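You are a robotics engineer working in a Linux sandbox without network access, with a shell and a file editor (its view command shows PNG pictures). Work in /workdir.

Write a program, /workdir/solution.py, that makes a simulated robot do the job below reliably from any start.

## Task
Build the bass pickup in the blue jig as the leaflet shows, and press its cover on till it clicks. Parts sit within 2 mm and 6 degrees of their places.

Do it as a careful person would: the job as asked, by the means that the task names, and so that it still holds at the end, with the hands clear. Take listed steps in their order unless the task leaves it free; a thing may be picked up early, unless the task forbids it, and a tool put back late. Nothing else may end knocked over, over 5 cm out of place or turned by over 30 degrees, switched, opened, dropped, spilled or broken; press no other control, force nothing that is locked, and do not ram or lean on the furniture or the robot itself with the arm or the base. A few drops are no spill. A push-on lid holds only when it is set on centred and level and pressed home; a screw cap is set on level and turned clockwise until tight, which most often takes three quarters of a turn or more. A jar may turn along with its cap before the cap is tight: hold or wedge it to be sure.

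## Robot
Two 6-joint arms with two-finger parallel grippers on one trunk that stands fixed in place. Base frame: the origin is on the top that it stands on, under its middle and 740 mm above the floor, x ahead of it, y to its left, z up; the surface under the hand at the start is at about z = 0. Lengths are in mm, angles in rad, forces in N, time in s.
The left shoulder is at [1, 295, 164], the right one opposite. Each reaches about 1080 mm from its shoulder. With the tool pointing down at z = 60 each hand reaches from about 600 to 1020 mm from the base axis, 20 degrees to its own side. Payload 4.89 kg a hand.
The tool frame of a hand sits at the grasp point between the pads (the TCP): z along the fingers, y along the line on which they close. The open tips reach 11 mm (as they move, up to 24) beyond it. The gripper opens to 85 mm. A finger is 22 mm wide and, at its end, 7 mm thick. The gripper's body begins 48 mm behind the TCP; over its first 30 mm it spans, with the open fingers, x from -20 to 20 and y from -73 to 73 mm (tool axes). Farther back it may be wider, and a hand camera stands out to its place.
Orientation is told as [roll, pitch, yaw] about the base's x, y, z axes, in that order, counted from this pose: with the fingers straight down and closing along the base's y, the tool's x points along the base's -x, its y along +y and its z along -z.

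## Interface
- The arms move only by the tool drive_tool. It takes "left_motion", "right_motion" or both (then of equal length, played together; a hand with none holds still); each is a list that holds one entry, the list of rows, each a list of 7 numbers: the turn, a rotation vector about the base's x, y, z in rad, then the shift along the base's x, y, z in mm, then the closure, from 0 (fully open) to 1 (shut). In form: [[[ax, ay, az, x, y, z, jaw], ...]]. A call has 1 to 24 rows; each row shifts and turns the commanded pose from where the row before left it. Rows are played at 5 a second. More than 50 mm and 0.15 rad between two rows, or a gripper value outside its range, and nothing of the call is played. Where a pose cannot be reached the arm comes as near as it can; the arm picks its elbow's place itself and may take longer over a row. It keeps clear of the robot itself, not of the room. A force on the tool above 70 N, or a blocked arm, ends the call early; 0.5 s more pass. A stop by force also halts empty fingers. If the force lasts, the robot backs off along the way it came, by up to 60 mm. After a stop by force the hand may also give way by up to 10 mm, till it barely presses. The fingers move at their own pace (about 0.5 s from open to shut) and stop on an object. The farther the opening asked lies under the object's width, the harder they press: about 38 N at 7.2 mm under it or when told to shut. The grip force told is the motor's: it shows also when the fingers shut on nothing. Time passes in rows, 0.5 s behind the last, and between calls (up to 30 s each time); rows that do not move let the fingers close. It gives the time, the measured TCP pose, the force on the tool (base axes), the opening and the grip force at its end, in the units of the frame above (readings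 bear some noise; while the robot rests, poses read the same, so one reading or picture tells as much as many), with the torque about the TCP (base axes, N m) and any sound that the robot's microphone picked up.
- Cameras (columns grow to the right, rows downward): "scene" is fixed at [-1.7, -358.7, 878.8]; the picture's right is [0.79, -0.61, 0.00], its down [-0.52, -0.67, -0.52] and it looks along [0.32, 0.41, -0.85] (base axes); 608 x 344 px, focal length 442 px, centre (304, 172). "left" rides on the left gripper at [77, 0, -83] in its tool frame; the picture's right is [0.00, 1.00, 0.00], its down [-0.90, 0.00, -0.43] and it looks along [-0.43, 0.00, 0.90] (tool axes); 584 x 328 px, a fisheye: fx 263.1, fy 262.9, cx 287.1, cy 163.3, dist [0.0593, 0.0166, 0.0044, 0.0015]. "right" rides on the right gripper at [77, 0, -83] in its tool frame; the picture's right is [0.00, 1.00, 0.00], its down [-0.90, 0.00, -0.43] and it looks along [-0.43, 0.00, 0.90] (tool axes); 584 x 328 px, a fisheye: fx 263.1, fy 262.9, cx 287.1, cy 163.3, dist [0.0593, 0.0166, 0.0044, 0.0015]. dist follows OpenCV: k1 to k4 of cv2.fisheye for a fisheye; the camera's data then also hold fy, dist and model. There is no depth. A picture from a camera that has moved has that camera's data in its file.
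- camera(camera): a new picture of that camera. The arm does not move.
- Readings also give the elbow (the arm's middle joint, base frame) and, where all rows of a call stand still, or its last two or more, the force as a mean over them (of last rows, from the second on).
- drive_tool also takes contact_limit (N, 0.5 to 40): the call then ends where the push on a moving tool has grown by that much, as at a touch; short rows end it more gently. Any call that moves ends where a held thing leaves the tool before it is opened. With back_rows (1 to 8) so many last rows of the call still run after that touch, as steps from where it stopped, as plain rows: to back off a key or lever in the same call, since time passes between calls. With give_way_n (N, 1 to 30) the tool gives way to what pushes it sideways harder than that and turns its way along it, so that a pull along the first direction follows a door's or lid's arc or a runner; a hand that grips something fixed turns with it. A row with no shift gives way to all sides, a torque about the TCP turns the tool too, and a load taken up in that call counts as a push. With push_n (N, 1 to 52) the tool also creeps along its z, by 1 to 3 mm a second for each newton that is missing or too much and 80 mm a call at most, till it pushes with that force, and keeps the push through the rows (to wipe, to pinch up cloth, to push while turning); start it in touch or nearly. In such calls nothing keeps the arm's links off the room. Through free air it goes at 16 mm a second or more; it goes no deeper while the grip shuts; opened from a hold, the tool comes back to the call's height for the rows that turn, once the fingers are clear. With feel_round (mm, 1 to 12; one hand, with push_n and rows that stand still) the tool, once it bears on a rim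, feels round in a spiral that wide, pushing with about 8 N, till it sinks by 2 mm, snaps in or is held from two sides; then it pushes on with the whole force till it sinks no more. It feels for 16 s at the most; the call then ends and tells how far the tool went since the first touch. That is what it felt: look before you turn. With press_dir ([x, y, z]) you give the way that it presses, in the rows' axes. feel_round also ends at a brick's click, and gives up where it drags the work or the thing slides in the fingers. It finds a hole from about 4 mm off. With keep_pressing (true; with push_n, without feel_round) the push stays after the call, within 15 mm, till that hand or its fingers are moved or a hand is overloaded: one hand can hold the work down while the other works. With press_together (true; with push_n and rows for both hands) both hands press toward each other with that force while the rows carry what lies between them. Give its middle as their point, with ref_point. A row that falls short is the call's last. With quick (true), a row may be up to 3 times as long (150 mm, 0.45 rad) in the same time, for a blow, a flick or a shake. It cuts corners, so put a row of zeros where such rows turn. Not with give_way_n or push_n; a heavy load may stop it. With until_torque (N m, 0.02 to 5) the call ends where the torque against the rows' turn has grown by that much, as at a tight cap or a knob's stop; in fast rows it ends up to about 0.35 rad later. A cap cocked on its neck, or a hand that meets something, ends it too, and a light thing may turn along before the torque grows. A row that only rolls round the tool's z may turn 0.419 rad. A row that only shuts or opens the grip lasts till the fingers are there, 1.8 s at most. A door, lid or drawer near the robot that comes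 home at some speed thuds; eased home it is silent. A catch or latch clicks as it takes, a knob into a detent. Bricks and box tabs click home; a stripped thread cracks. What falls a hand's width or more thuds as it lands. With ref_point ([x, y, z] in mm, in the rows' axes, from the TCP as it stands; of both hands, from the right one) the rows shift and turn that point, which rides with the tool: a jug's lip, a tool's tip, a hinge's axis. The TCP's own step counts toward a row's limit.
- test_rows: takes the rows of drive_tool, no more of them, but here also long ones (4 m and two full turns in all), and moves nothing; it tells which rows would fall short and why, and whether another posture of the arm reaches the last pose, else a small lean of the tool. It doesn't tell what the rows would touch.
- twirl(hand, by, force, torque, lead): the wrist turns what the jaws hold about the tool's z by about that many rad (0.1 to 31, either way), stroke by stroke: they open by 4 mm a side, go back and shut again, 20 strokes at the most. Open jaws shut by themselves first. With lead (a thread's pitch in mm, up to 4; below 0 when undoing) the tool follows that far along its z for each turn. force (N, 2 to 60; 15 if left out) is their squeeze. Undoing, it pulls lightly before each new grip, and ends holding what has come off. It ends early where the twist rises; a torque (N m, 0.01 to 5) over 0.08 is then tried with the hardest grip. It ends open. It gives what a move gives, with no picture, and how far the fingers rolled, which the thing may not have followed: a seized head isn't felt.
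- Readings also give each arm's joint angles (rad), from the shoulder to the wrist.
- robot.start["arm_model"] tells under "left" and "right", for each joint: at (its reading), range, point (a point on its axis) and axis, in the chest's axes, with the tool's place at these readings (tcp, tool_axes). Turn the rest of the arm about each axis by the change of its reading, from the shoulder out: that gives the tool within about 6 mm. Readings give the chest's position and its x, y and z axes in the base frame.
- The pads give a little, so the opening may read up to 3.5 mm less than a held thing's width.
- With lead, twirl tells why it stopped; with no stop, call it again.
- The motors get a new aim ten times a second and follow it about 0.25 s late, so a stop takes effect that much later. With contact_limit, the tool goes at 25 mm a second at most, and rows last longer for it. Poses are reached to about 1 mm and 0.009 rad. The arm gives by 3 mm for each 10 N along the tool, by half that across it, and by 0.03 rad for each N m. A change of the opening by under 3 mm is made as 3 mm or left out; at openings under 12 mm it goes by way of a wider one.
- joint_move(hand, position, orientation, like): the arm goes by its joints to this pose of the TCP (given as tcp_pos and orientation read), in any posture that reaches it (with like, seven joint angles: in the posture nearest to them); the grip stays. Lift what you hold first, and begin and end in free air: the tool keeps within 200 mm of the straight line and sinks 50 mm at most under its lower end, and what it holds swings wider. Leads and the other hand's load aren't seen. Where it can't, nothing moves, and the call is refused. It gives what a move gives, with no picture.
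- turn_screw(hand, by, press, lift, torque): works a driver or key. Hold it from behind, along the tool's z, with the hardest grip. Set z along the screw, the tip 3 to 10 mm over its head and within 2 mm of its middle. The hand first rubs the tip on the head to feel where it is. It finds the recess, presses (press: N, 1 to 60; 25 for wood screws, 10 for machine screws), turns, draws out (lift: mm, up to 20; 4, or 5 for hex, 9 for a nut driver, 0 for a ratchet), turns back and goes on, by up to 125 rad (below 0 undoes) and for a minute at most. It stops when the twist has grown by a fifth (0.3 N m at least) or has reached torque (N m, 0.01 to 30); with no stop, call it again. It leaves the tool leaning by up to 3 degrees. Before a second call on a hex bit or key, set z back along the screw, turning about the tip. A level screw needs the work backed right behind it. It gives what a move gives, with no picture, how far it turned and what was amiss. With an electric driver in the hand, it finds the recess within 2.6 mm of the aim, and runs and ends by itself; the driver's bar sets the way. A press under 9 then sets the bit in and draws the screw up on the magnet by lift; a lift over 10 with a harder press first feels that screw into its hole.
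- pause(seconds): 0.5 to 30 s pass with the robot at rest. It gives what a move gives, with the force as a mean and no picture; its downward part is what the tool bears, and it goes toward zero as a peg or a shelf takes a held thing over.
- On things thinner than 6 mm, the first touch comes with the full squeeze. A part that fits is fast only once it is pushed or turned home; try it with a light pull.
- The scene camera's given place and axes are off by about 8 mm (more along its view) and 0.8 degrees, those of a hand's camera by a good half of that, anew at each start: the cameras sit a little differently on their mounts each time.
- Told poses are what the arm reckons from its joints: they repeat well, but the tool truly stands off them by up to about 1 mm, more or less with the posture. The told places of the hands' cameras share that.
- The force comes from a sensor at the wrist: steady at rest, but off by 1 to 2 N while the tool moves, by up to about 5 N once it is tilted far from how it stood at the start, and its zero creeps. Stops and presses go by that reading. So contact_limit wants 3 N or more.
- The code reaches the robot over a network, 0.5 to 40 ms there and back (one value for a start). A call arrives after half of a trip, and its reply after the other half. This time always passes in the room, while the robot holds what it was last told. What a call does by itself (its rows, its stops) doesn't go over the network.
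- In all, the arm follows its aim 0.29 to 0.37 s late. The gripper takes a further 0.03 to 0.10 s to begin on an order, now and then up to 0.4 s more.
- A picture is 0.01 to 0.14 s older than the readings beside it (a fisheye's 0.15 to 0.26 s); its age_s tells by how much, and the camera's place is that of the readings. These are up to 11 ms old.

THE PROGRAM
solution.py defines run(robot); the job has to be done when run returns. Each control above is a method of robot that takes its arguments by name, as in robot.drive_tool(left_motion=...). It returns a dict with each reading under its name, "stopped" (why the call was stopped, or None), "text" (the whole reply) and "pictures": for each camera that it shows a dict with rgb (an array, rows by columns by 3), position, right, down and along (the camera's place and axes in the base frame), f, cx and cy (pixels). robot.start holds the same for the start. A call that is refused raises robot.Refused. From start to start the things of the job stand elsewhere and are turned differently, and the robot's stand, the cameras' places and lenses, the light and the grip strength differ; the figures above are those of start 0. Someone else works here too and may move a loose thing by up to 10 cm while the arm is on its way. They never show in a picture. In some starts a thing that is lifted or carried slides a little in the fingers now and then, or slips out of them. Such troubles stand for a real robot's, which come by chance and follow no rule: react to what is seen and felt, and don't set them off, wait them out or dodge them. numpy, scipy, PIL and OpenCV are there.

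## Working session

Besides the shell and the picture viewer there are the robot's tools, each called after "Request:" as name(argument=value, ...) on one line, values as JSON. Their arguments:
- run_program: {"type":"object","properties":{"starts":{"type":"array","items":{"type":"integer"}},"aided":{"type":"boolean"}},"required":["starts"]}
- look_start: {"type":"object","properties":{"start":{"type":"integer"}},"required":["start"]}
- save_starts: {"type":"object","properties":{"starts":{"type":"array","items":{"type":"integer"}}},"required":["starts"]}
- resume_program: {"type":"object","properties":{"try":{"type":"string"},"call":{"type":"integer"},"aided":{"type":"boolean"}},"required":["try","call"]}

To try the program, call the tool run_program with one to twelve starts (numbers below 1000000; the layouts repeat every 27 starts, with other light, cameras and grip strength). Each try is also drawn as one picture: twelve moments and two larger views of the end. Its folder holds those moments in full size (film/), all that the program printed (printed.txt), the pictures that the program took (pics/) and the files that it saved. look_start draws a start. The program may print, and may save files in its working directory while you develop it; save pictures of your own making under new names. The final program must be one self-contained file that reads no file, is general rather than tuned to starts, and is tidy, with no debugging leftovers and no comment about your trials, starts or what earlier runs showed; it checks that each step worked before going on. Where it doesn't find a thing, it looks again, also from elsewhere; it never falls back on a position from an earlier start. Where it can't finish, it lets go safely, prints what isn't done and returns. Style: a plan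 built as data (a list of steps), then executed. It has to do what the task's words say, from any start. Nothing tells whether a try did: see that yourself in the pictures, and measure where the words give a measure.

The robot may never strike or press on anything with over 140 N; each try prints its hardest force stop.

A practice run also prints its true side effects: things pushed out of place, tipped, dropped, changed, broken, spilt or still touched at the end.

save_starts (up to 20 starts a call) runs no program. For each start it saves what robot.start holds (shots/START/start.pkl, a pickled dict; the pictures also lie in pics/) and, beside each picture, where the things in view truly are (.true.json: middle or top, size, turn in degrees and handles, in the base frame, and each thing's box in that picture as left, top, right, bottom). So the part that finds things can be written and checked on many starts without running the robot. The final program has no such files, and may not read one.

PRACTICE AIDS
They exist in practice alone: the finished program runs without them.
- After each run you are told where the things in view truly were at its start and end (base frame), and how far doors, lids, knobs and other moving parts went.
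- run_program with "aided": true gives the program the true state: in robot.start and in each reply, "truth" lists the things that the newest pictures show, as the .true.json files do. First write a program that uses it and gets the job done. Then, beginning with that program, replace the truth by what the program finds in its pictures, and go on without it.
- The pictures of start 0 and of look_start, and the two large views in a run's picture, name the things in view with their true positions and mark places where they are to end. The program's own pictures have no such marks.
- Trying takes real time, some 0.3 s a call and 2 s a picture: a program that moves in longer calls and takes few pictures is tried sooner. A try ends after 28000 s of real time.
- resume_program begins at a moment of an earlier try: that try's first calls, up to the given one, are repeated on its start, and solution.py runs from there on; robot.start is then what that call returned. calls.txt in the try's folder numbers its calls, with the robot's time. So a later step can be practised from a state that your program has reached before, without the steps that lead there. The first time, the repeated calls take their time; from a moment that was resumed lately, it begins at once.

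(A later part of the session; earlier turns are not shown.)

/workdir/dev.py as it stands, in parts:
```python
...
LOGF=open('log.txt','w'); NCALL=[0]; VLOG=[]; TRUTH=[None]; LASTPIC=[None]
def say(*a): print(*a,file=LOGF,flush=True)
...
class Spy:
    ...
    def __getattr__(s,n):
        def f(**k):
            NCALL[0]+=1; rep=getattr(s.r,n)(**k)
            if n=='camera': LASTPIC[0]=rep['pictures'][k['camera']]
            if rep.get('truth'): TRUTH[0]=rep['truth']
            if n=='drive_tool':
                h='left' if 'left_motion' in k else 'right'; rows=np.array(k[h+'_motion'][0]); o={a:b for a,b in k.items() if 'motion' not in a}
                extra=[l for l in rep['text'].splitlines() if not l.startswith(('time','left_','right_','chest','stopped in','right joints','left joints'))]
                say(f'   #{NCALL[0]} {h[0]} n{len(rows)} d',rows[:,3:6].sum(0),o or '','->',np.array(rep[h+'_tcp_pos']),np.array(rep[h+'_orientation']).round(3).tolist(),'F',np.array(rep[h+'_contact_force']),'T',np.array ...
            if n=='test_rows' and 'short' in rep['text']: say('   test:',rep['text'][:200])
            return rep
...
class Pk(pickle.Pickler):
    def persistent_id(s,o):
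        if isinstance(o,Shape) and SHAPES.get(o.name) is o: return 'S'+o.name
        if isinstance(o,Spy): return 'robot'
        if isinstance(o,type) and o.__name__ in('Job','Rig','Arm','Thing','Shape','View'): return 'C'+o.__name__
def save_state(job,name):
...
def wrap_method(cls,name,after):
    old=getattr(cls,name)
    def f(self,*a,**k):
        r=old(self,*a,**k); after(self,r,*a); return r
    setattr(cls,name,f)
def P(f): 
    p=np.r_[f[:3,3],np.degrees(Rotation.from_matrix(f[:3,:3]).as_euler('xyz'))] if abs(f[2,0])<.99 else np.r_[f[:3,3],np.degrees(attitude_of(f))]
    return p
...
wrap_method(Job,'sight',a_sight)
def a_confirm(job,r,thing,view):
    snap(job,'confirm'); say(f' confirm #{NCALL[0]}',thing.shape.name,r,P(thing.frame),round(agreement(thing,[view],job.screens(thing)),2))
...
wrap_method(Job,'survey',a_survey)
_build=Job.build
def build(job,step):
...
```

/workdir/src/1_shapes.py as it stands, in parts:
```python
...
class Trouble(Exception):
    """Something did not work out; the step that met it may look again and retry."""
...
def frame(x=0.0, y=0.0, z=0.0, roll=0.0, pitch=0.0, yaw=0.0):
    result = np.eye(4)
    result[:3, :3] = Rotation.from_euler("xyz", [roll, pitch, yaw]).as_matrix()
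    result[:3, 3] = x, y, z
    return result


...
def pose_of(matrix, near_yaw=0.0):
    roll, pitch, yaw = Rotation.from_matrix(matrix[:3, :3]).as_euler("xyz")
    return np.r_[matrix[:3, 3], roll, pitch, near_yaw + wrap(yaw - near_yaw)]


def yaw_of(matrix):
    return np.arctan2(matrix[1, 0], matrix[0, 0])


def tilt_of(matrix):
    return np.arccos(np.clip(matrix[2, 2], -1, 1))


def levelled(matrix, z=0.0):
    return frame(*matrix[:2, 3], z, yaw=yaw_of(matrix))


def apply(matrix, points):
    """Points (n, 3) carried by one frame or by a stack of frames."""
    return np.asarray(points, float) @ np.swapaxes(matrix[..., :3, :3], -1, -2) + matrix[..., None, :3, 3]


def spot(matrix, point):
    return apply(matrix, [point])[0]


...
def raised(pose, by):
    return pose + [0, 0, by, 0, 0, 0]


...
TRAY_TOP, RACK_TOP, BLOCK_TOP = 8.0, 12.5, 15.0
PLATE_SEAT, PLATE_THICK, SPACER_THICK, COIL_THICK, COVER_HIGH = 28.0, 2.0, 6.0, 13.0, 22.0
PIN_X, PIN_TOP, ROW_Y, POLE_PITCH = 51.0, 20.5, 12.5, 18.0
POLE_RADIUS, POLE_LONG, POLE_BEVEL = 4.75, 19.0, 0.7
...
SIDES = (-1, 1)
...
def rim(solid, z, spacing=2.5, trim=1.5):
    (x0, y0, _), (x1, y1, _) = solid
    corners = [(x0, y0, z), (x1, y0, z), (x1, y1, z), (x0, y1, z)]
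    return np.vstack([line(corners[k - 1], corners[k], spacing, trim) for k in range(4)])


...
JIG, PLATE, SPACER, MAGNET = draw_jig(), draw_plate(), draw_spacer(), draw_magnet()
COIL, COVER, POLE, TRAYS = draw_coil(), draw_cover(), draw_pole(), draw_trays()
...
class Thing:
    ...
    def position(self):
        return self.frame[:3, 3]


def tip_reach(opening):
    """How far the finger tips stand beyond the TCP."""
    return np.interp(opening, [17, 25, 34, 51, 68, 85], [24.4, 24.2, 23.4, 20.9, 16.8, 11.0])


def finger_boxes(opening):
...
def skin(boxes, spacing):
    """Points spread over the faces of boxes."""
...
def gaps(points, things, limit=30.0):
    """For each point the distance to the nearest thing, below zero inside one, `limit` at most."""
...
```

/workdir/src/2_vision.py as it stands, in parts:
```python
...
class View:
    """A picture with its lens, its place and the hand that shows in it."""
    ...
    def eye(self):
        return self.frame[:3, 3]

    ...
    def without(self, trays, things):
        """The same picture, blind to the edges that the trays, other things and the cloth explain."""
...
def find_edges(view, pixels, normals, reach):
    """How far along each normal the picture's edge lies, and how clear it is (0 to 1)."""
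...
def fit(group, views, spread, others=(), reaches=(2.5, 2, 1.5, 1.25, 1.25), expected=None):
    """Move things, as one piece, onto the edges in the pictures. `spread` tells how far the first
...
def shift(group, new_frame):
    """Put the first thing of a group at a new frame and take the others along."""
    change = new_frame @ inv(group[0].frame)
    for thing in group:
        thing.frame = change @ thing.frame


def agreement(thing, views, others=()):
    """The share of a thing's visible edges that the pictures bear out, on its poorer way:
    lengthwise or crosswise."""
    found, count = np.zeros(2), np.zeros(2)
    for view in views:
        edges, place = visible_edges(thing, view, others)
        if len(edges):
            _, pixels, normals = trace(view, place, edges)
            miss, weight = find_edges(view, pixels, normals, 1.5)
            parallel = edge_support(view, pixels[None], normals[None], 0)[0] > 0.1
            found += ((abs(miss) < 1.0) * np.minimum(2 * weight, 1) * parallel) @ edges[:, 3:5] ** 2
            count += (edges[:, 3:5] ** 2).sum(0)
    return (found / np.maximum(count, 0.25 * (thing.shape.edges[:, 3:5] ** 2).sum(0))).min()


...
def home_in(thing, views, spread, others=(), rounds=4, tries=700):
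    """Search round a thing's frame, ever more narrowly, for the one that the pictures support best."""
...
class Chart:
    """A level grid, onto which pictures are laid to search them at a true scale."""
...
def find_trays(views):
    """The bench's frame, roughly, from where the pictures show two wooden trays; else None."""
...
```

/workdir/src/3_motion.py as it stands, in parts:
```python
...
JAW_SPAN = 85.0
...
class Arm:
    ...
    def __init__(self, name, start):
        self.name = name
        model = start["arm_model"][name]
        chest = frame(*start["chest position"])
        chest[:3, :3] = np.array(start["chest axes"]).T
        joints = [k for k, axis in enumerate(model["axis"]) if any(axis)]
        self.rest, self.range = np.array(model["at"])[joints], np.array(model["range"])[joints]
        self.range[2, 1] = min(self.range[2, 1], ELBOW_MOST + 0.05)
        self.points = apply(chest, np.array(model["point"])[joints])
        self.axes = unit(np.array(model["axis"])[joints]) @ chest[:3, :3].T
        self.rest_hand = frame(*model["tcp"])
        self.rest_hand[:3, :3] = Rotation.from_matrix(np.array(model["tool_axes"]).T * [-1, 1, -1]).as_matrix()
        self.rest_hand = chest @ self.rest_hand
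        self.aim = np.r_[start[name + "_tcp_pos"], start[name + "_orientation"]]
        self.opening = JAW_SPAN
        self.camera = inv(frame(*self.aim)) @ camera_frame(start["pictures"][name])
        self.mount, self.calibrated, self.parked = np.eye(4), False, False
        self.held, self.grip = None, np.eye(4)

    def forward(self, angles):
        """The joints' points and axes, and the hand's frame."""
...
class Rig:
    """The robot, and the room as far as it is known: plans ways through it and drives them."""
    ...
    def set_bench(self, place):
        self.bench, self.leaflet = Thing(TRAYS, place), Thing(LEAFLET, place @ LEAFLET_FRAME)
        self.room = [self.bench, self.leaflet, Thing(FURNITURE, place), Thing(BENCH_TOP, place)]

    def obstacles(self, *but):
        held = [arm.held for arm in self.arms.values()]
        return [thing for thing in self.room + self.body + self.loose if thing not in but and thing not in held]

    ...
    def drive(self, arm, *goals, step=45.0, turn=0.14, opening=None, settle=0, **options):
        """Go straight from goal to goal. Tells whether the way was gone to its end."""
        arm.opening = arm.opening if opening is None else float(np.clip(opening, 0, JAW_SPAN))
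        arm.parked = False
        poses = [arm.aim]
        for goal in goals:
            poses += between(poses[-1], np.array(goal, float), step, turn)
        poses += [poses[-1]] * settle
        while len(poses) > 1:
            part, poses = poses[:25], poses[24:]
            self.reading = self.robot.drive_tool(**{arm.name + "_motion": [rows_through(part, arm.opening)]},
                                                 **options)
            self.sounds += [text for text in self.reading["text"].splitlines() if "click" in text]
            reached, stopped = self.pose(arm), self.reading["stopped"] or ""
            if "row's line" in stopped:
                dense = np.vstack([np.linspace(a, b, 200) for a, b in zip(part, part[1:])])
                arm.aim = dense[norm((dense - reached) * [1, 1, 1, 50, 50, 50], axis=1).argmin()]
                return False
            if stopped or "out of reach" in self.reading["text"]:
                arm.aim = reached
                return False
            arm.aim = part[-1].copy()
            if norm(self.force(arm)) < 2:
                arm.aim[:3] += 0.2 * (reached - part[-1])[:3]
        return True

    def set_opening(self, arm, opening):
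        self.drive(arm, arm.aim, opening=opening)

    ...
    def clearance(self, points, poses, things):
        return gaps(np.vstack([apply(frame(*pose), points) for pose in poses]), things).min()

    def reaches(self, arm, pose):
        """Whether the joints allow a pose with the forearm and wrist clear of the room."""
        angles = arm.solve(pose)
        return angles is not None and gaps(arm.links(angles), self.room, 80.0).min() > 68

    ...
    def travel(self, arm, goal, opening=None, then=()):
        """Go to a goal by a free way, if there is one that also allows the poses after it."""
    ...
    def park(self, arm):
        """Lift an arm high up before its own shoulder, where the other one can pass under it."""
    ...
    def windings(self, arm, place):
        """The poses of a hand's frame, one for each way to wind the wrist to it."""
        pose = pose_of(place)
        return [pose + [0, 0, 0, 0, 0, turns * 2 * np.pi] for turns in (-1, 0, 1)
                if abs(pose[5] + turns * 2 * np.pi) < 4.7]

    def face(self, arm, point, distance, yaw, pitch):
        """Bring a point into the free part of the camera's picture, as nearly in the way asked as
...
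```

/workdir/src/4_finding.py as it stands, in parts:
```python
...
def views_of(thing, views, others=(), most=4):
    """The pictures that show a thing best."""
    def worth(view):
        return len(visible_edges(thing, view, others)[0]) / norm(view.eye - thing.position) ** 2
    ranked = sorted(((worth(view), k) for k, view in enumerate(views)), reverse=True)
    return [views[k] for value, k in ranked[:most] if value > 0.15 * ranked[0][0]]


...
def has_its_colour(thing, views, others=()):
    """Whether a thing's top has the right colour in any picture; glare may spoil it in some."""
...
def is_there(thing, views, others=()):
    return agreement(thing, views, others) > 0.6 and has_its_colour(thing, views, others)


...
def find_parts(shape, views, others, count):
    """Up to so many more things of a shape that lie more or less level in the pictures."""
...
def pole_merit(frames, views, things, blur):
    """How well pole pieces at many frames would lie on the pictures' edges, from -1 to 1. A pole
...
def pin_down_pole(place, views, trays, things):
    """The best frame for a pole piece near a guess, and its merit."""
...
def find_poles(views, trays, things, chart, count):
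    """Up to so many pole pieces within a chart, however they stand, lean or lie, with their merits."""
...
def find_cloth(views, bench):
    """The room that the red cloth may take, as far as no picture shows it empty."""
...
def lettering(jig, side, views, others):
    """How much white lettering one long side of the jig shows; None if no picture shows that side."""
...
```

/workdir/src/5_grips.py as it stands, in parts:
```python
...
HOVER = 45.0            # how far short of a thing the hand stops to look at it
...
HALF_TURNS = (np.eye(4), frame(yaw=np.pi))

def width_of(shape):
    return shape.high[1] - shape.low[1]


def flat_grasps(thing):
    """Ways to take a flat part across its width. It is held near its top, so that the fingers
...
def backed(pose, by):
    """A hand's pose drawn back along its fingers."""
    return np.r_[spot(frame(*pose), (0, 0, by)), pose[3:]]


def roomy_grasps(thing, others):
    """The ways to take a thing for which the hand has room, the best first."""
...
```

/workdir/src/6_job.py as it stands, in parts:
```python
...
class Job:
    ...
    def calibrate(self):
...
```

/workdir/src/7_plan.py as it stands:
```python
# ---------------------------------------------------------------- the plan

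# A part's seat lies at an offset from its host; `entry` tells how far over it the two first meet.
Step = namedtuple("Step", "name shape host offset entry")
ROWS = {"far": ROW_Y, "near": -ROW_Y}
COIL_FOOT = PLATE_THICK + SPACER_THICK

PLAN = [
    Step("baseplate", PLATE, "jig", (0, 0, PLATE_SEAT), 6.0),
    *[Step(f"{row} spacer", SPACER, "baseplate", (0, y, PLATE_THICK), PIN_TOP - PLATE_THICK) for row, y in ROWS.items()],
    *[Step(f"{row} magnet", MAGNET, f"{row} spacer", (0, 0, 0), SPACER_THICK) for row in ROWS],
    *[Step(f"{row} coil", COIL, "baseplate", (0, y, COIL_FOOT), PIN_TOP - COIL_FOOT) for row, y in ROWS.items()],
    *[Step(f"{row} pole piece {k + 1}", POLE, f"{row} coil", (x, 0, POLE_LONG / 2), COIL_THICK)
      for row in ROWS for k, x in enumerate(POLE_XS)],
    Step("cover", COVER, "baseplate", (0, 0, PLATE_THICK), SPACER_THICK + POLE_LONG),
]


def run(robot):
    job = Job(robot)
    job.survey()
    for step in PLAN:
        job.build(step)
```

View /workdir/v/a.png

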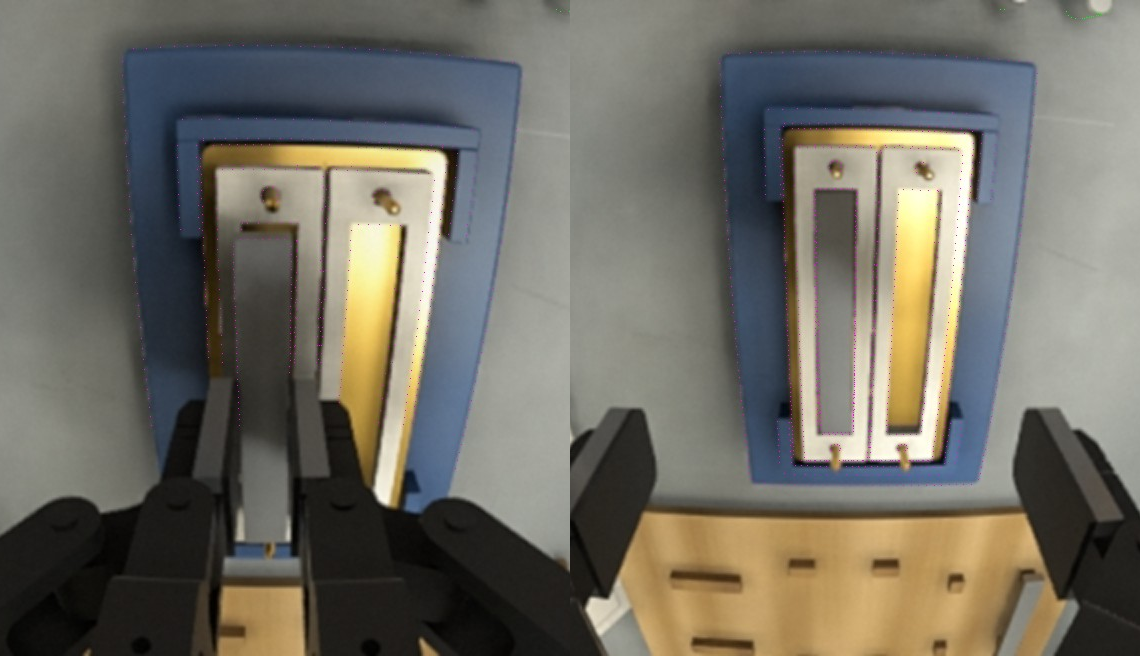

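```bash
cd /workdir && cp -r src src_old1 && python - <<'E'
s=open('src/1_shapes.py').read()
s=s.replace("= 28.0, 2.0, 6.0, 13.0, 22.0","= 28.4, 2.0, 6.0, 13.0, 22.0")
s=s.replace('''def tip_reach(opening):''','''def width_of(shape):
    return shape.high[1] - shape.low[1]


def tip_reach(opening):''')
open('src/1_shapes.py','w').write(s)
s=open('src/5_grips.py').read()
s=s.replace('''def width_of(shape):
    return shape.high[1] - shape.low[1]


''','')
open('src/5_grips.py','w').write(s)
s=open('src/2_vision.py').read()
s=s.replace("def agreement(thing, views, others=()):","def agreement(thing, views, others=(), within=1.0):")
s=s.replace("miss, weight = find_edges(view, pixels, normals, 1.5)\n            parallel","miss, weight = find_edges(view, pixels, normals, within + 0.5)\n            parallel")
s=s.replace("(abs(miss) < 1.0)","(abs(miss) < within)")
open('src/2_vision.py','w').write(s)
s=open('src/3_motion.py').read()
s=s.replace('''        self.held, self.grip = None, np.eye(4)
''','''        self.held, self.grip = None, np.eye(4)
        self.middle = 0.0       # where along the hand's y its camera sees the pads meet
''')
s=s.replace('''            reached, stopped = self.pose(arm), self.reading["stopped"] or ""
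''','''            reached, stopped = self.pose(arm), self.reading["stopped"] or ""
            if arm.held:
                arm.held.frame = frame(*reached) @ arm.grip
                if "left the tool" in stopped or self.width(arm) < width_of(arm.held.shape) - 4.5:
                    arm.aim, name, arm.held = reached, arm.held.shape.name, None
                    raise Trouble(f"the {name} slipped out of the fingers")
''')
s=s.replace('''    def set_opening(self, arm, opening):''','''    def creep(self, arm, goal, force=4.0, step=1.5):
        """Go slowly from where the hand truly is to a goal. Tells whether it met no such force."""
        return self.drive(arm, arm.aim + goal - self.pose(arm), step=step, contact_limit=force, settle=1)

    def set_opening(self, arm, opening):''')
open('src/3_motion.py','w').write(s)
E
git init -q 2>/dev/null; rm src/6_job.py; cat > src/6_scout.py <<'E'
# ---------------------------------------------------------------- looking round

# Where to look, in the bench's frame: x, y, the camera's distance, the hand's yaw and pitch.
TOUR = [(-70, 205, 200, 0, 0.25), (60, 215, 230, 0, 0), (40, 220, 230, -1.57, 0.1),
        (40, -120, 210, -1.57, 0.25), (-110, -130, 200, -1.57, 0.25), (-150, -190, 200, 0, 0.25),
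        (-210, -320, 220, 0, 0.5), (-130, -310, 200, 0, 0.25), (-120, -270, 210, 1.57, 0.25),
        (40, -250, 230, 1.57, 0.25), (10, -280, 230, 0, 0.1), (70, -190, 220, 0, 0)]
ROUND_THE_JIG = [(190, 0, 0), (190, -0.9, 0.5), (170, -1.9, 0.1), (190, -2.6, 0.4), (190, 0.9, 0.5), (170, 1.9, 0.1)]
STOCK = {COVER: 1, PLATE: 1, SPACER: 2, COIL: 2, MAGNET: 2, POLE: 10}

# How far a thing may be from where it was, along and about its own axes.
ON_THE_BENCH = (2.0, 2.0, 0.5, 0.002, 0.002, 0.02)
IN_ITS_PLAY = np.array([0.6, 0.6, 1e-4, 1e-6, 1e-6, 0.007])


class Scout:
    """Takes the pictures and keeps track of where the jig and the parts are."""

    def __init__(self, robot):
        self.rig = Rig(robot)
        self.arm = self.rig.arms["right"]
        self.built = {}
        self.views = []

    def look(self):
        self.views = self.views[-45:] + [self.rig.look(self.arm)]
        return self.views[-1]

    def look_at(self, point, distance, yaw=None, pitch=0.25):
        """A list of one picture of a point, or of none if the hand cannot get there."""
        yaw = self.arm.aim[5] if yaw is None else yaw
        return [self.look()] if self.rig.face(self.arm, point, distance, yaw, pitch) else []

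    def screens(self, *but):
        """What may hide something from a camera."""
        things = self.rig.loose + self.rig.body + [self.rig.leaflet]
        return [thing for thing in things if thing not in but and thing.shape.name != "cloth"]

    def stock(self, shape):
        """The things of a shape that are known to lie about."""
        return [thing for thing in self.rig.loose if thing.shape is shape and thing not in self.built.values()]

    def missing(self, shape):
        return STOCK[shape] - sum(thing.shape is shape for thing in self.rig.loose)

    def find_bench(self):
        rig, pictures = self.rig, self.rig.robot.start["pictures"]
        views = [View(pictures["scene"])] + [View(pictures[name], arm) for name, arm in rig.arms.items()]
        for name in ("left", "right"):
            rig.park(rig.arms[name])
        place = find_trays(views)
        if place is None:
            views = [View(rig.robot.camera(camera="scene")["pictures"]["scene"])]
            place = find_trays(views + [rig.look(arm) for arm in rig.arms.values()])
        if place is None:
            raise Trouble("the trays are nowhere to be seen")
        rig.set_bench(place)

    def find_jig(self):
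        """The jig's frame, give or take half a turn."""
        for x, y, distance in ((0, 0, 300), (-50, 0, 250), (50, 0, 250), (0, 120, 280), (0, -120, 280)):
            views = self.look_at(spot(self.rig.bench.frame, (x, y, 0)), distance, 0.0)
            for jig in find_parts(JIG, views, [self.arm.held] if self.arm.held else [], 1):
                return levelled(jig.frame)
        raise Trouble("the jig is nowhere to be seen")

    def use(self, arm):
        """Go on with an arm, after calibrating its camera on the jig if that is not done yet."""
        self.arm, jig = arm, self.built["jig"]
        if arm.calibrated:
            return
        views = [view for distance, yaw, pitch in ROUND_THE_JIG
                 for view in self.look_at(spot(jig.frame, (0, 0, 25)), distance, yaw, pitch)]
        target, others = Thing(JIG, levelled(jig.frame)), self.screens(jig)
        calibrate(arm, views, [target], others, (16, 12, 10, 8, 6, 5, 4, 3, 2.5, 2, 1.5, 1.25))
        if agreement(target, views, others) < 0.7:
            raise Trouble(f"the {arm.name} camera could not be calibrated")
        shift(list(self.built.values()), target.frame)
        arm.calibrated = True

    def tour(self):
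        return [view for x, y, distance, yaw, pitch in TOUR
                for view in self.look_at(spot(self.rig.bench.frame, (x, y, TRAY_TOP)), distance, yaw, pitch)]

    def inspect(self, pole):
        """Take a close look at a pole piece from two sides. Tells whether it is one."""
        others = self.screens(pole)
        views = views_of(pole, self.views, others, 2)
        views += [view for yaw in (0, 1.57) for view in self.look_at(pole.position, 150, yaw_of(self.rig.bench.frame) + yaw, 0.0)]
        found = find_poles(views, self.rig.bench, others, Chart(pole.position[:2], (10, 10), 1.5), 1)
        if not found or found[0][0] < 0.17:
            return False
        pole.frame = found[0][1].frame
        return True

    def take_stock(self, shape, views, chart):
        """Add the things of a shape that the pictures show and that are not known yet."""
        if shape is not POLE:
            self.rig.loose += find_parts(shape, views, self.screens(), self.missing(shape))
            return
        for merit, pole in find_poles(views, self.rig.bench, self.screens(), chart, self.missing(POLE)):
            if self.missing(POLE) > 0 and (merit > 0.3 and tilt_of(pole.frame) < 0.05 or self.inspect(pole)):
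                self.rig.loose.append(pole)

    def face_the_label(self):
        """Turn the jig's frame so that its lettered side is toward -y, as in the leaflet."""
        jig = self.built["jig"]
        for side in (None, *SIDES):
            if side:
                self.look_at(spot(jig.frame, (0, 50 * side, 10)), 180, yaw_of(jig.frame) - side * np.pi / 2, -0.3)
            front, back = (lettering(jig, side, self.views, self.screens(jig)) for side in SIDES)
            if front is not None or back is not None:
                if (0.22 if front is None else front) < (0.22 if back is None else back):
                    jig.frame = jig.frame @ HALF_TURNS[1]
                return

    def survey(self):
        """Find the bench and the jig, calibrate the camera on them, and find the parts."""
        rig = self.rig
        self.find_bench()
        jig = self.built["jig"] = Thing(JIG, self.find_jig())
        rig.loose.append(jig)
        self.use(self.arm)
        views = self.tour()
        place = find_trays(self.views)
        trays = Thing(TRAYS, rig.bench.frame if place is None else place)
        home_in(trays, views, (4, 4, 0, 0, 0, 0.015), [jig], tries=300)
        calibrate(self.arm, self.views, [jig, trays], [], (3, 2.5, 2, 1.5, 1.25))
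        rig.set_bench(trays.frame)
        rig.loose += find_cloth(views, trays)
        self.face_the_label()
        for shape in STOCK:
            self.take_stock(shape, views, Chart(spot(trays.frame, (-50, -220, 0))[:2], (240, 190), 2))

    def search(self, shape, point):
        """Look for the missing things of a shape at a point, round it, and at last all over the bench."""
        views = []
        for reach, stops in ((45, [(0, 0, 0), (0, 0, 1.57)]),
                             (150, [(80, 0, 0), (0, -80, -1.57), (-80, 0, 0), (0, 80, 1.57)])):
            views += [view for x, y, yaw in stops
                      for view in self.look_at([point[0] + x, point[1] + y, TRAY_TOP], 190, yaw)]
            self.take_stock(shape, views, Chart(point[:2], (reach, reach), 2))
            if not self.missing(shape):
                return
        self.take_stock(shape, views + self.tour(), Chart(self.rig.bench.position[:2], (290, 420), 2))

    def confirm(self, thing):
        """Whether a thing still lies where it did; its frame is fitted to a new picture."""
        others, before = self.screens(thing), thing.frame
        earlier, view = views_of(thing, self.views, others, 3), self.look()
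        if thing.shape is POLE:
            blind = [each.without(self.rig.bench, others) for each in [view] + earlier]
            if pin_down_pole(before, blind[:1], self.rig.bench, others)[0] < 0.12:
                return False
            thing.frame = pin_down_pole(before, blind, self.rig.bench, others)[1]
            return True
        home_in(thing, [view], (1.2, 1.2, 0.2, 0, 0, 0.02), others, tries=200)
        fit([thing], [view], (2, 2, 0.3, 0.004, 0.004, 0.03), others, expected=before)
        return is_there(thing, [view], others)

    def refit(self, view, play):
        """Fit the jig and what is built in it to a picture: all as one, then the parts within a
        share of their play. Tells whether the jig still stands there."""
        jig, *parts = self.built.values()
        others, before = self.screens(), jig.frame
        fit([jig, *parts], [view], ON_THE_BENCH, others, expected=levelled(before))
        if agreement(jig, [view], others) < 0.4:
            shift([jig, *parts], before)
            return False
        if parts:
            fit(parts, [view], play * IN_ITS_PLAY, others)
        return True

    def follow_jig(self):
        """Find the jig again after it has been moved."""
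        before, place = self.built["jig"].frame, self.find_jig()
        turn = HALF_TURNS[int(place[:3, 0] @ before[:3, 0] < 0)]
        shift(list(self.built.values()), place @ turn)
E
cat > src/7_job.py <<'E'
# ---------------------------------------------------------------- handling the parts

LONGEST_DROP = 7.0      # a part is let go no higher over its seat than this
SNAP_FORCE = 36.0
ATTEMPTS = 6
# Where else to try, along and across the seat, when a part bears on a rim.
TRIES = [(0, 0), (0, 0), (0.8, 0), (-0.8, 0), (0, 0.7), (0, -0.7), (1.6, 0), (-1.6, 0)]


class Job(Scout):
    """Moves the parts into the jig."""

    # ------------------------------------------------ taking

    def go_to_grasp(self, thing):
        """Bring a hand over a thing for the best grasp in reach. Tells that grasp, or None."""
        rig = self.rig
        grasps = roomy_grasps(thing, rig.obstacles(thing))
        for arm in rig.arms.values():
            choices = [(grasp.cost + 0.3 * abs(pose[5] - arm.aim[5]), grasp, pose)
                       for grasp in grasps for pose in rig.windings(arm, grasp.hand)]
            for _, grasp, pose in sorted(choices, key=lambda choice: choice[0]):
                if rig.reaches(arm, pose) and rig.reaches(arm, backed(pose, HOVER)):
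                    self.use(arm)
                    if rig.travel(arm, backed(pose, HOVER), grasp.opening, then=[pose, raised(pose, 40)]):
                        return grasp
        return None

    def take(self, thing, grasp):
        """Look once more, go down to a thing, grip it and lift it."""
        rig, arm, before, name = self.rig, self.arm, thing.frame, thing.shape.name
        if not self.confirm(thing):
            raise Trouble(f"the {name} is no longer where it was")
        hand = frame(*(thing.position - before[:3, 3])) if thing.shape is POLE else thing.frame @ inv(before)
        pose = pose_of(hand @ grasp.hand @ frame(y=-arm.middle), arm.aim[5])
        rig.drive(arm, backed(pose, 25))
        if rig.creep(arm, backed(pose, 7), 5, step=5):
            rig.creep(arm, backed(pose, -2 * grasp.feel))
        if norm(rig.pose(arm)[:3] - pose[:3]) > 2.2:
            rig.drive(arm, backed(arm.aim, 25), step=8)
            raise Trouble(f"the hand met something before it got to the {name}")
        width = width_of(thing.shape)
        rig.set_opening(arm, width - 8)
        if not width - 4 < rig.width(arm) < width + 1.5:
            rig.set_opening(arm, grasp.opening)
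            raise Trouble(f"the fingers missed the {name}")
        self.hold(thing, inv(frame(*rig.pose(arm))) @ thing.frame)
        rig.drive(arm, raised(arm.aim, 8), step=3)
        rig.drive(arm, raised(arm.aim, 32), step=12)

    def hold(self, thing, grip):
        """Note that the hand holds a thing: the pads bring it to their middle and square to them."""
        if thing.shape is POLE:
            axis = grip[:3, 2] * np.sign(grip[2, 2])
            pitch = np.arctan2(axis[0], axis[2])
        else:
            axis = grip[:3, 0] * np.sign(grip[0, 0])
            pitch = np.arctan2(-axis[2], axis[0])
        self.arm.held, self.arm.grip = thing, frame(grip[0, 3], self.arm.middle, grip[2, 3], pitch=pitch)

    def release(self):
        rig, arm = self.rig, self.arm
        pressing = max(rig.force(arm)[2] - 1, 0)
        if pressing > 2:
            rig.drive(arm, raised(arm.aim, pressing / 3.3), step=1.5)
        width, arm.held = width_of(arm.held.shape), None
        rig.drive(arm, arm.aim, opening=width + 8, settle=1)
        rig.drive(arm, backed(arm.aim, 10), step=4)
        rig.drive(arm, raised(arm.aim, 18))
        rig.drive(arm, raised(arm.aim, 20), opening=JAW_SPAN, settle=2)

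    def set_down(self):
        """Put what the hand holds on a free place of the bench, a pole piece upright if it can."""
        rig, arm, thing = self.rig, self.arm, self.arm.held
        others, points = rig.obstacles(*rig.room[-1:]), arm.skin(width_of(thing.shape) + 8)
        rest = frame(z=-thing.shape.low[2])
        if thing.shape is POLE and tilt_of(arm.grip) > 1.0:
            rest = frame(z=POLE_RADIUS, pitch=pose_of(arm.grip)[4])
        places = [rig.bench.frame @ frame(x, y, yaw=yaw) @ rest for x in (-130, -95, 95, -170, 0) for y in (-80, 80, -30, 30)
                  for yaw in np.arange(8) * np.pi / 4]
        poses = [(norm(pose[:2] - arm.aim[:2]) + 30 * abs(pose[5] - arm.aim[5]), pose, place)
                 for place in places for pose in rig.windings(arm, place @ inv(arm.grip))]
        for _, pose, place in sorted(poses, key=lambda choice: choice[0]):
            if gaps(apply(place, skin(thing.shape.boxes, 10)), others).min() < 25 or rig.clearance(points, [pose], others) < 6:
                continue
            if rig.travel(arm, raised(pose, 48), then=[pose]):
                rig.creep(arm, raised(pose, 6), step=6)
                rig.creep(arm, raised(pose, -4), 3, step=1)
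                if rig.pose(arm)[2] < pose[2] + 4:
                    thing.frame = frame(*(rig.pose(arm) - pose)[:2]) @ place
                    return self.release()
                others = others + [Thing(thing.shape, place)]
                rig.drive(arm, raised(pose, 48), step=10)
        raise Trouble(f"there is no free place for the {thing.shape.name}")

    # ------------------------------------------------ placing

    def seat_of(self, step):
        return self.built[step.host].frame @ frame(*step.offset)

    def seat_poses(self, step):
        """The poses in which the hand would hold its part in its seat, the nearest first."""
        arm, seat = self.arm, self.seat_of(step)
        poses = [pose for turn in HALF_TURNS for pose in self.rig.windings(arm, seat @ turn @ inv(arm.grip))]
        return sorted(poses, key=lambda pose: abs(pose[5] - arm.aim[5]))

    def lowest(self, pose):
        """How near to such a pose the hand may go before a finger would touch what is built."""
        width = width_of(self.arm.held.shape)
        points = np.vstack([skin(finger_boxes(opening)[:2], 2.5) for opening in (width, width + 8)])
        return next(height for height in np.arange(0, 99, 0.5)
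                    if self.rig.clearance(points, [raised(pose, height)], self.built.values()) > 0.4)

    def headroom(self, step):
        """How high over its seat a part passes everything that is built."""
        top = max(thing.position[2] + thing.shape.high[2] for thing in self.built.values())
        return top - self.seat_of(step)[2, 3] - step.shape.low[2]

    def go_over_seat(self, step):
        """Carry the part to the jig. Tells whether the grip on it allows to seat it."""
        rig, arm = self.rig, self.arm
        return tilt_of(arm.grip) < 0.35 and any(
            rig.reaches(arm, pose) and self.lowest(pose) < LONGEST_DROP
            and rig.travel(arm, raised(pose, self.headroom(step) + 22), then=[pose])
            for pose in self.seat_poses(step))

    def sight(self, step):
        """Fit the part in the hand, the jig and the part's host to one new picture. Tells whether
        the jig is still there."""
        arm, view = self.arm, self.look()
        held, host, others = arm.held, self.built[step.host], self.screens()
        expected = held.frame = view.hand @ arm.grip
        if held.shape is POLE:
            fit([held], [view], (1.5, 0.25, 0.5, 0.005, 0.03, 1e-4), others)
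        else:
            home_in(held, [view], (1.5, 0.3, 1.0, 0.005, 0.03, 0.005), others, tries=250)
            fit([held], [view], (3, 0.4, 1.0, 0.01, 0.05, 0.01), others, expected=expected)
            arm.middle += 0.3 * ((inv(view.hand) @ held.frame)[1, 3] - arm.middle)
        arm.grip = inv(view.hand) @ held.frame
        if not self.refit(view, 0.4):
            return False
        if host.shape is not JIG:
            fit([host], [view], 0.3 * IN_ITS_PLAY, others)
        return True

    def insert(self, step, aside):
        """Lower the part into its seat as far as the fingers may go. Tells whether it went in."""
        rig, arm = self.rig, self.arm
        seated = self.seat_poses(step)[0]
        seated[:3] += self.seat_of(step)[:3, :2] @ aside
        lowest = self.lowest(seated) or -1.5
        if all(rig.creep(arm, raised(seated, step.entry + height), step=2) for height in (3.5, 1.5)):
            if rig.creep(arm, raised(seated, lowest), step=1):
                return True
        for force in (5, 8):
            if rig.pose(arm)[2] < seated[2] + max(lowest, 0) + 1.2:
                return True
            rig.drive(arm, np.r_[arm.aim[:2], seated[2] + lowest, arm.aim[3:]], step=1, contact_limit=force)
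        return rig.pose(arm)[2] < seated[2] + step.entry - 3

    def snap(self):
        """Press the held cover down till it clicks."""
        rig, arm = self.rig, self.arm
        rig.drive(arm, raised(arm.aim, -16), step=1.5, contact_limit=SNAP_FORCE)

    def check_seat(self, step, thing):
        """Whether a new picture shows a part down in its seat."""
        view, others = self.look(), self.screens(thing)
        thing.frame = self.seat_of(step)
        self.refit(view, 1.0)
        seat = thing.frame = self.seat_of(step)
        if thing.shape is POLE:
            heights = np.arange(-2, 12, 0.5)
            merits = pole_merit(np.array([seat @ frame(z=z) for z in heights]), [view], [], 0.7)
            self.note = (merits.max(), heights[merits.argmax()])
            return merits.max() > 0.1 and heights[merits.argmax()] < 1.8
        if thing.shape is not MAGNET:
            fit([thing], [view], IN_ITS_PLAY, others)
        self.note = agreement(thing, [view], others, 1.75)
        return self.note > 0.6 and has_its_colour(thing, [view], others)

    def place(self, step):
        """Seat the part that hangs over its seat, and let it go."""
        rig, arm = self.rig, self.arm
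        if not self.sight(step):
            self.follow_jig()
            if not (self.go_over_seat(step) and self.sight(step)):
                raise Trouble("the jig has been moved out of reach")
        for aside in TRIES:
            rig.drive(arm, raised(self.seat_poses(step)[0], step.entry + 6), step=6, settle=2)
            self.sight(step)
            if self.insert(step, aside):
                if step.shape is COVER:
                    self.snap()
                return self.release()
        raise Trouble(f"the {step.shape.name} did not go in")

    # ------------------------------------------------ one step of the plan

    def fetch(self, step):
        """Bring a hand over a part for a step. Tells the part and the grasp."""
        seat = self.seat_of(step)[:3, 3]
        if not self.stock(step.shape):
            self.search(step.shape, spot(self.rig.bench.frame, (0, -205 if step.shape in (COIL, COVER, POLE) else 205, 0)))
        for thing in sorted(self.stock(step.shape), key=lambda thing: norm(thing.position - seat) + 500 * tilt_of(thing.frame)):
            grasp = self.go_to_grasp(thing)
            if grasp:
                return thing, grasp
        raise Trouble(f"there is no {step.shape.name} that a hand can take")

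    def build(self, step):
        """Fetch a part, put it in its seat and check it there; after a mishap, find it and try again."""
        for _ in range(ATTEMPTS):
            thing, grasp = self.fetch(step)
            try:
                self.take(thing, grasp)
                if not self.go_over_seat(step):
                    self.set_down()
                    continue
                self.place(step)
                if not self.check_seat(step, thing):
                    raise Trouble(f"the {step.shape.name} is not in its seat")
                self.built[step.name] = thing
                return
            except Trouble as trouble:
                print(f"{step.name}: {trouble}")
                self.recover(thing)
        raise Trouble(f"the {step.name} could not be fitted")

    def recover(self, thing):
        rig, arm = self.rig, self.arm
        rig.drive(arm, raised(arm.aim, 30), step=10)
        if arm.held:
            self.set_down()
        else:
            rig.loose.remove(thing)
            self.search(thing.shape, thing.position)
E
git mv -k src/7_plan.py src/8_plan.py 2>/dev/null; [ -f src/7_plan.py ] && mv src/7_plan.py src/8_plan.py
sed -i 's/SPACER_THICK + POLE_LONG),/7.0),/' src/8_plan.py
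python - <<'E'
s=open('/workdir/dev.py').read()
s=s.replace("('Job','Rig'","('Job','Scout','Rig'")
a=s.index("def a_confirm"); b=s.index("_build=Job.build")
s=s[:a]+'''def a_confirm(job,r,thing):
    snap(job,'confirm'); say(f' confirm #{NCALL[0]}',thing.shape.name,r,P(thing.frame),round(agreement(thing,job.views[-1:],job.screens(thing)),2))
wrap_method(Job,'confirm',a_confirm)
def a_check(job,r,step,thing):
    snap(job,'seat'); say(f' seat #{NCALL[0]}',r,P(inv(job.seat_of(step))@thing.frame),np.round(job.note,2))
wrap_method(Job,'check_seat',a_check)
def a_insert(job,r,step,aside):
    s=job.seat_poses(step)[0]; e=job.rig.pose(job.arm)-s
    say(' insert',r,aside,'err',job.seat_of(step)[:3,:3].T@e[:3],np.degrees(e[3:]),'lowest',job.lowest(s))
wrap_method(Job,'insert',a_insert)
wrap_method(Job,'go_to_grasp',lambda job,r,thing,*a: say(' grasp',job.arm.name,'at',P(thing.frame),*(('cost',round(r.cost,1),P(r.hand),r.opening,r.feel) if r else ('NONE',))))
wrap_method(Job,'inspect',lambda job,r,pole: say(' inspect',r,P(pole.frame)))
wrap_method(Job,'search',lambda job,r,shape,point: say(' search',shape.name,point,'missing',job.missing(shape),[P(t.frame) for t in job.stock(shape)][-1:]))
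wrap_method(Job,'set_down',lambda job,r: say(' set_down'))
def a_survey(job,r):
    say('mount',P(job.arm.mount))
    for t in job.rig.loose: say('  ',t.shape.name,P(t.frame))
wrap_method(Job,'survey',a_survey)
_print=print
def print(*a,**k):
    if 'file' not in k: _print('!!',*a,file=LOGF,flush=True)
    _print(*a,**k)
'''+s[b:]
s=s.replace("np.array(rep[h+'_orientation']).round(3).tolist()","(np.array(rep[h+'_orientation'])*1000).round().astype(int)").replace("'T',np.array(rep[h+'_torque']),","")
s=s.replace("o={a:b for a,b in k.items() if 'motion' not in a}","o=' '.join(f'{a[:2]}={b}' for a,b in k.items() if 'motion' not in a)")
open('/workdir/dev.py','w').write(s)
E
echo "STOP_AT=99" > cfg.py; python build.py dev.py cfg.py; ls src
```

```text
1738 lines
1_shapes.py
2_vision.py
3_motion.py
4_finding.py
5_grips.py
6_scout.py
7_job.py
8_plan.py
```

Request:
run_program(starts=[0])

```text
start 0: the program ran to its end; ended at 738 s after 536 calls; force stops 0; side effects: none; picture: runs/011_start0/film.png
truly, at the start (base frame, mm): blue pickup jig middle [310.0, 135.0, 17.0], turned -90.0 degrees; brass baseplate middle [410.0, 340.0, 25.0], turned -90.0 degrees; white spacer frame middle [297.0, 340.0, 18.0], turned -90.0 degrees; grey magnet bar middle [215.0, 340.0, 18.0], turned -90.0 degrees; copper-wound coil middle [303.0, -70.0, 15.0], turned -90.0 degrees; white spacer frame middle [341.0, 340.0, 18.0], turned -90.0 degrees; grey magnet bar middle [257.0, 340.0, 18.0], turned -90.0 degrees; copper-wound coil middle [355.0, -70.0, 15.0], turned -90.0 degrees; steel pole piece middle [239.0, 27.0, 10.0], turned 98.0 degrees; steel pole piece middle [267.0, 27.0, 10.0], turned 48.0 degrees; steel pole piece middle [63.0, -203.0, 10.0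], turned -16.0 degrees; steel pole piece middle [187.0, -120.0, 18.0], turned -76.0 degrees; steel pole piece middle [258.0, -219.0, 10.0], turned 32.0 degrees; steel pole piece middle [291.0, 19.0, 10.0], turned 91.0 degrees; steel pole piece middle [343.0, 22.0, 10.0], turned -42.0 degrees; steel pole piece middle [164.0, -204.0, 10.0], turned 15.0 degrees
truly, at the end (base frame, mm): blue pickup jig middle [310.0, 135.0, 17.0], turned -90.0 degrees; brass baseplate middle [311.0, 135.0, 38.0], turned -90.0 degrees; white spacer frame middle [298.0, 135.0, 34.0], turned -90.0 degrees; grey magnet bar middle [298.0, 135.0, 34.0], turned -90.0 degrees; copper-wound coil middle [299.0, 135.0, 43.0], turned -90.0 degrees; white spacer frame middle [324.0, 135.0, 34.0], turned -90.0 degrees; grey magnet bar middle [324.0, 135.0, 34.0], turned -90.0 degrees; copper-wound coil middle [324.0, 135.0, 43.0], turned -90.0 degrees; steel pole piece middle [324.0, 135.0, 46.0], turned 99.0 degrees; steel pole piece middle [324.0, 153.0, 46.0], turned 95.0 degrees; steel pole piece middle [299.0, 99.0, 46.0], turned 167.0 degrees; steel pole piece middle [324.0, 99.0, 46.0], turned -76.0 degrees; steel pole piece middle [299.0, 136.0, 46.0], turned 31.0 degrees; steel pole piece middle [299.0, 153.0, 46.0], turned 103.0 degrees; steel pole piece middle [324.0, 171.0, 46.0], turned 141.0 degrees; steel pole piece middle [298.0, 117.0, 46.0], turned 14.0 degrees
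```

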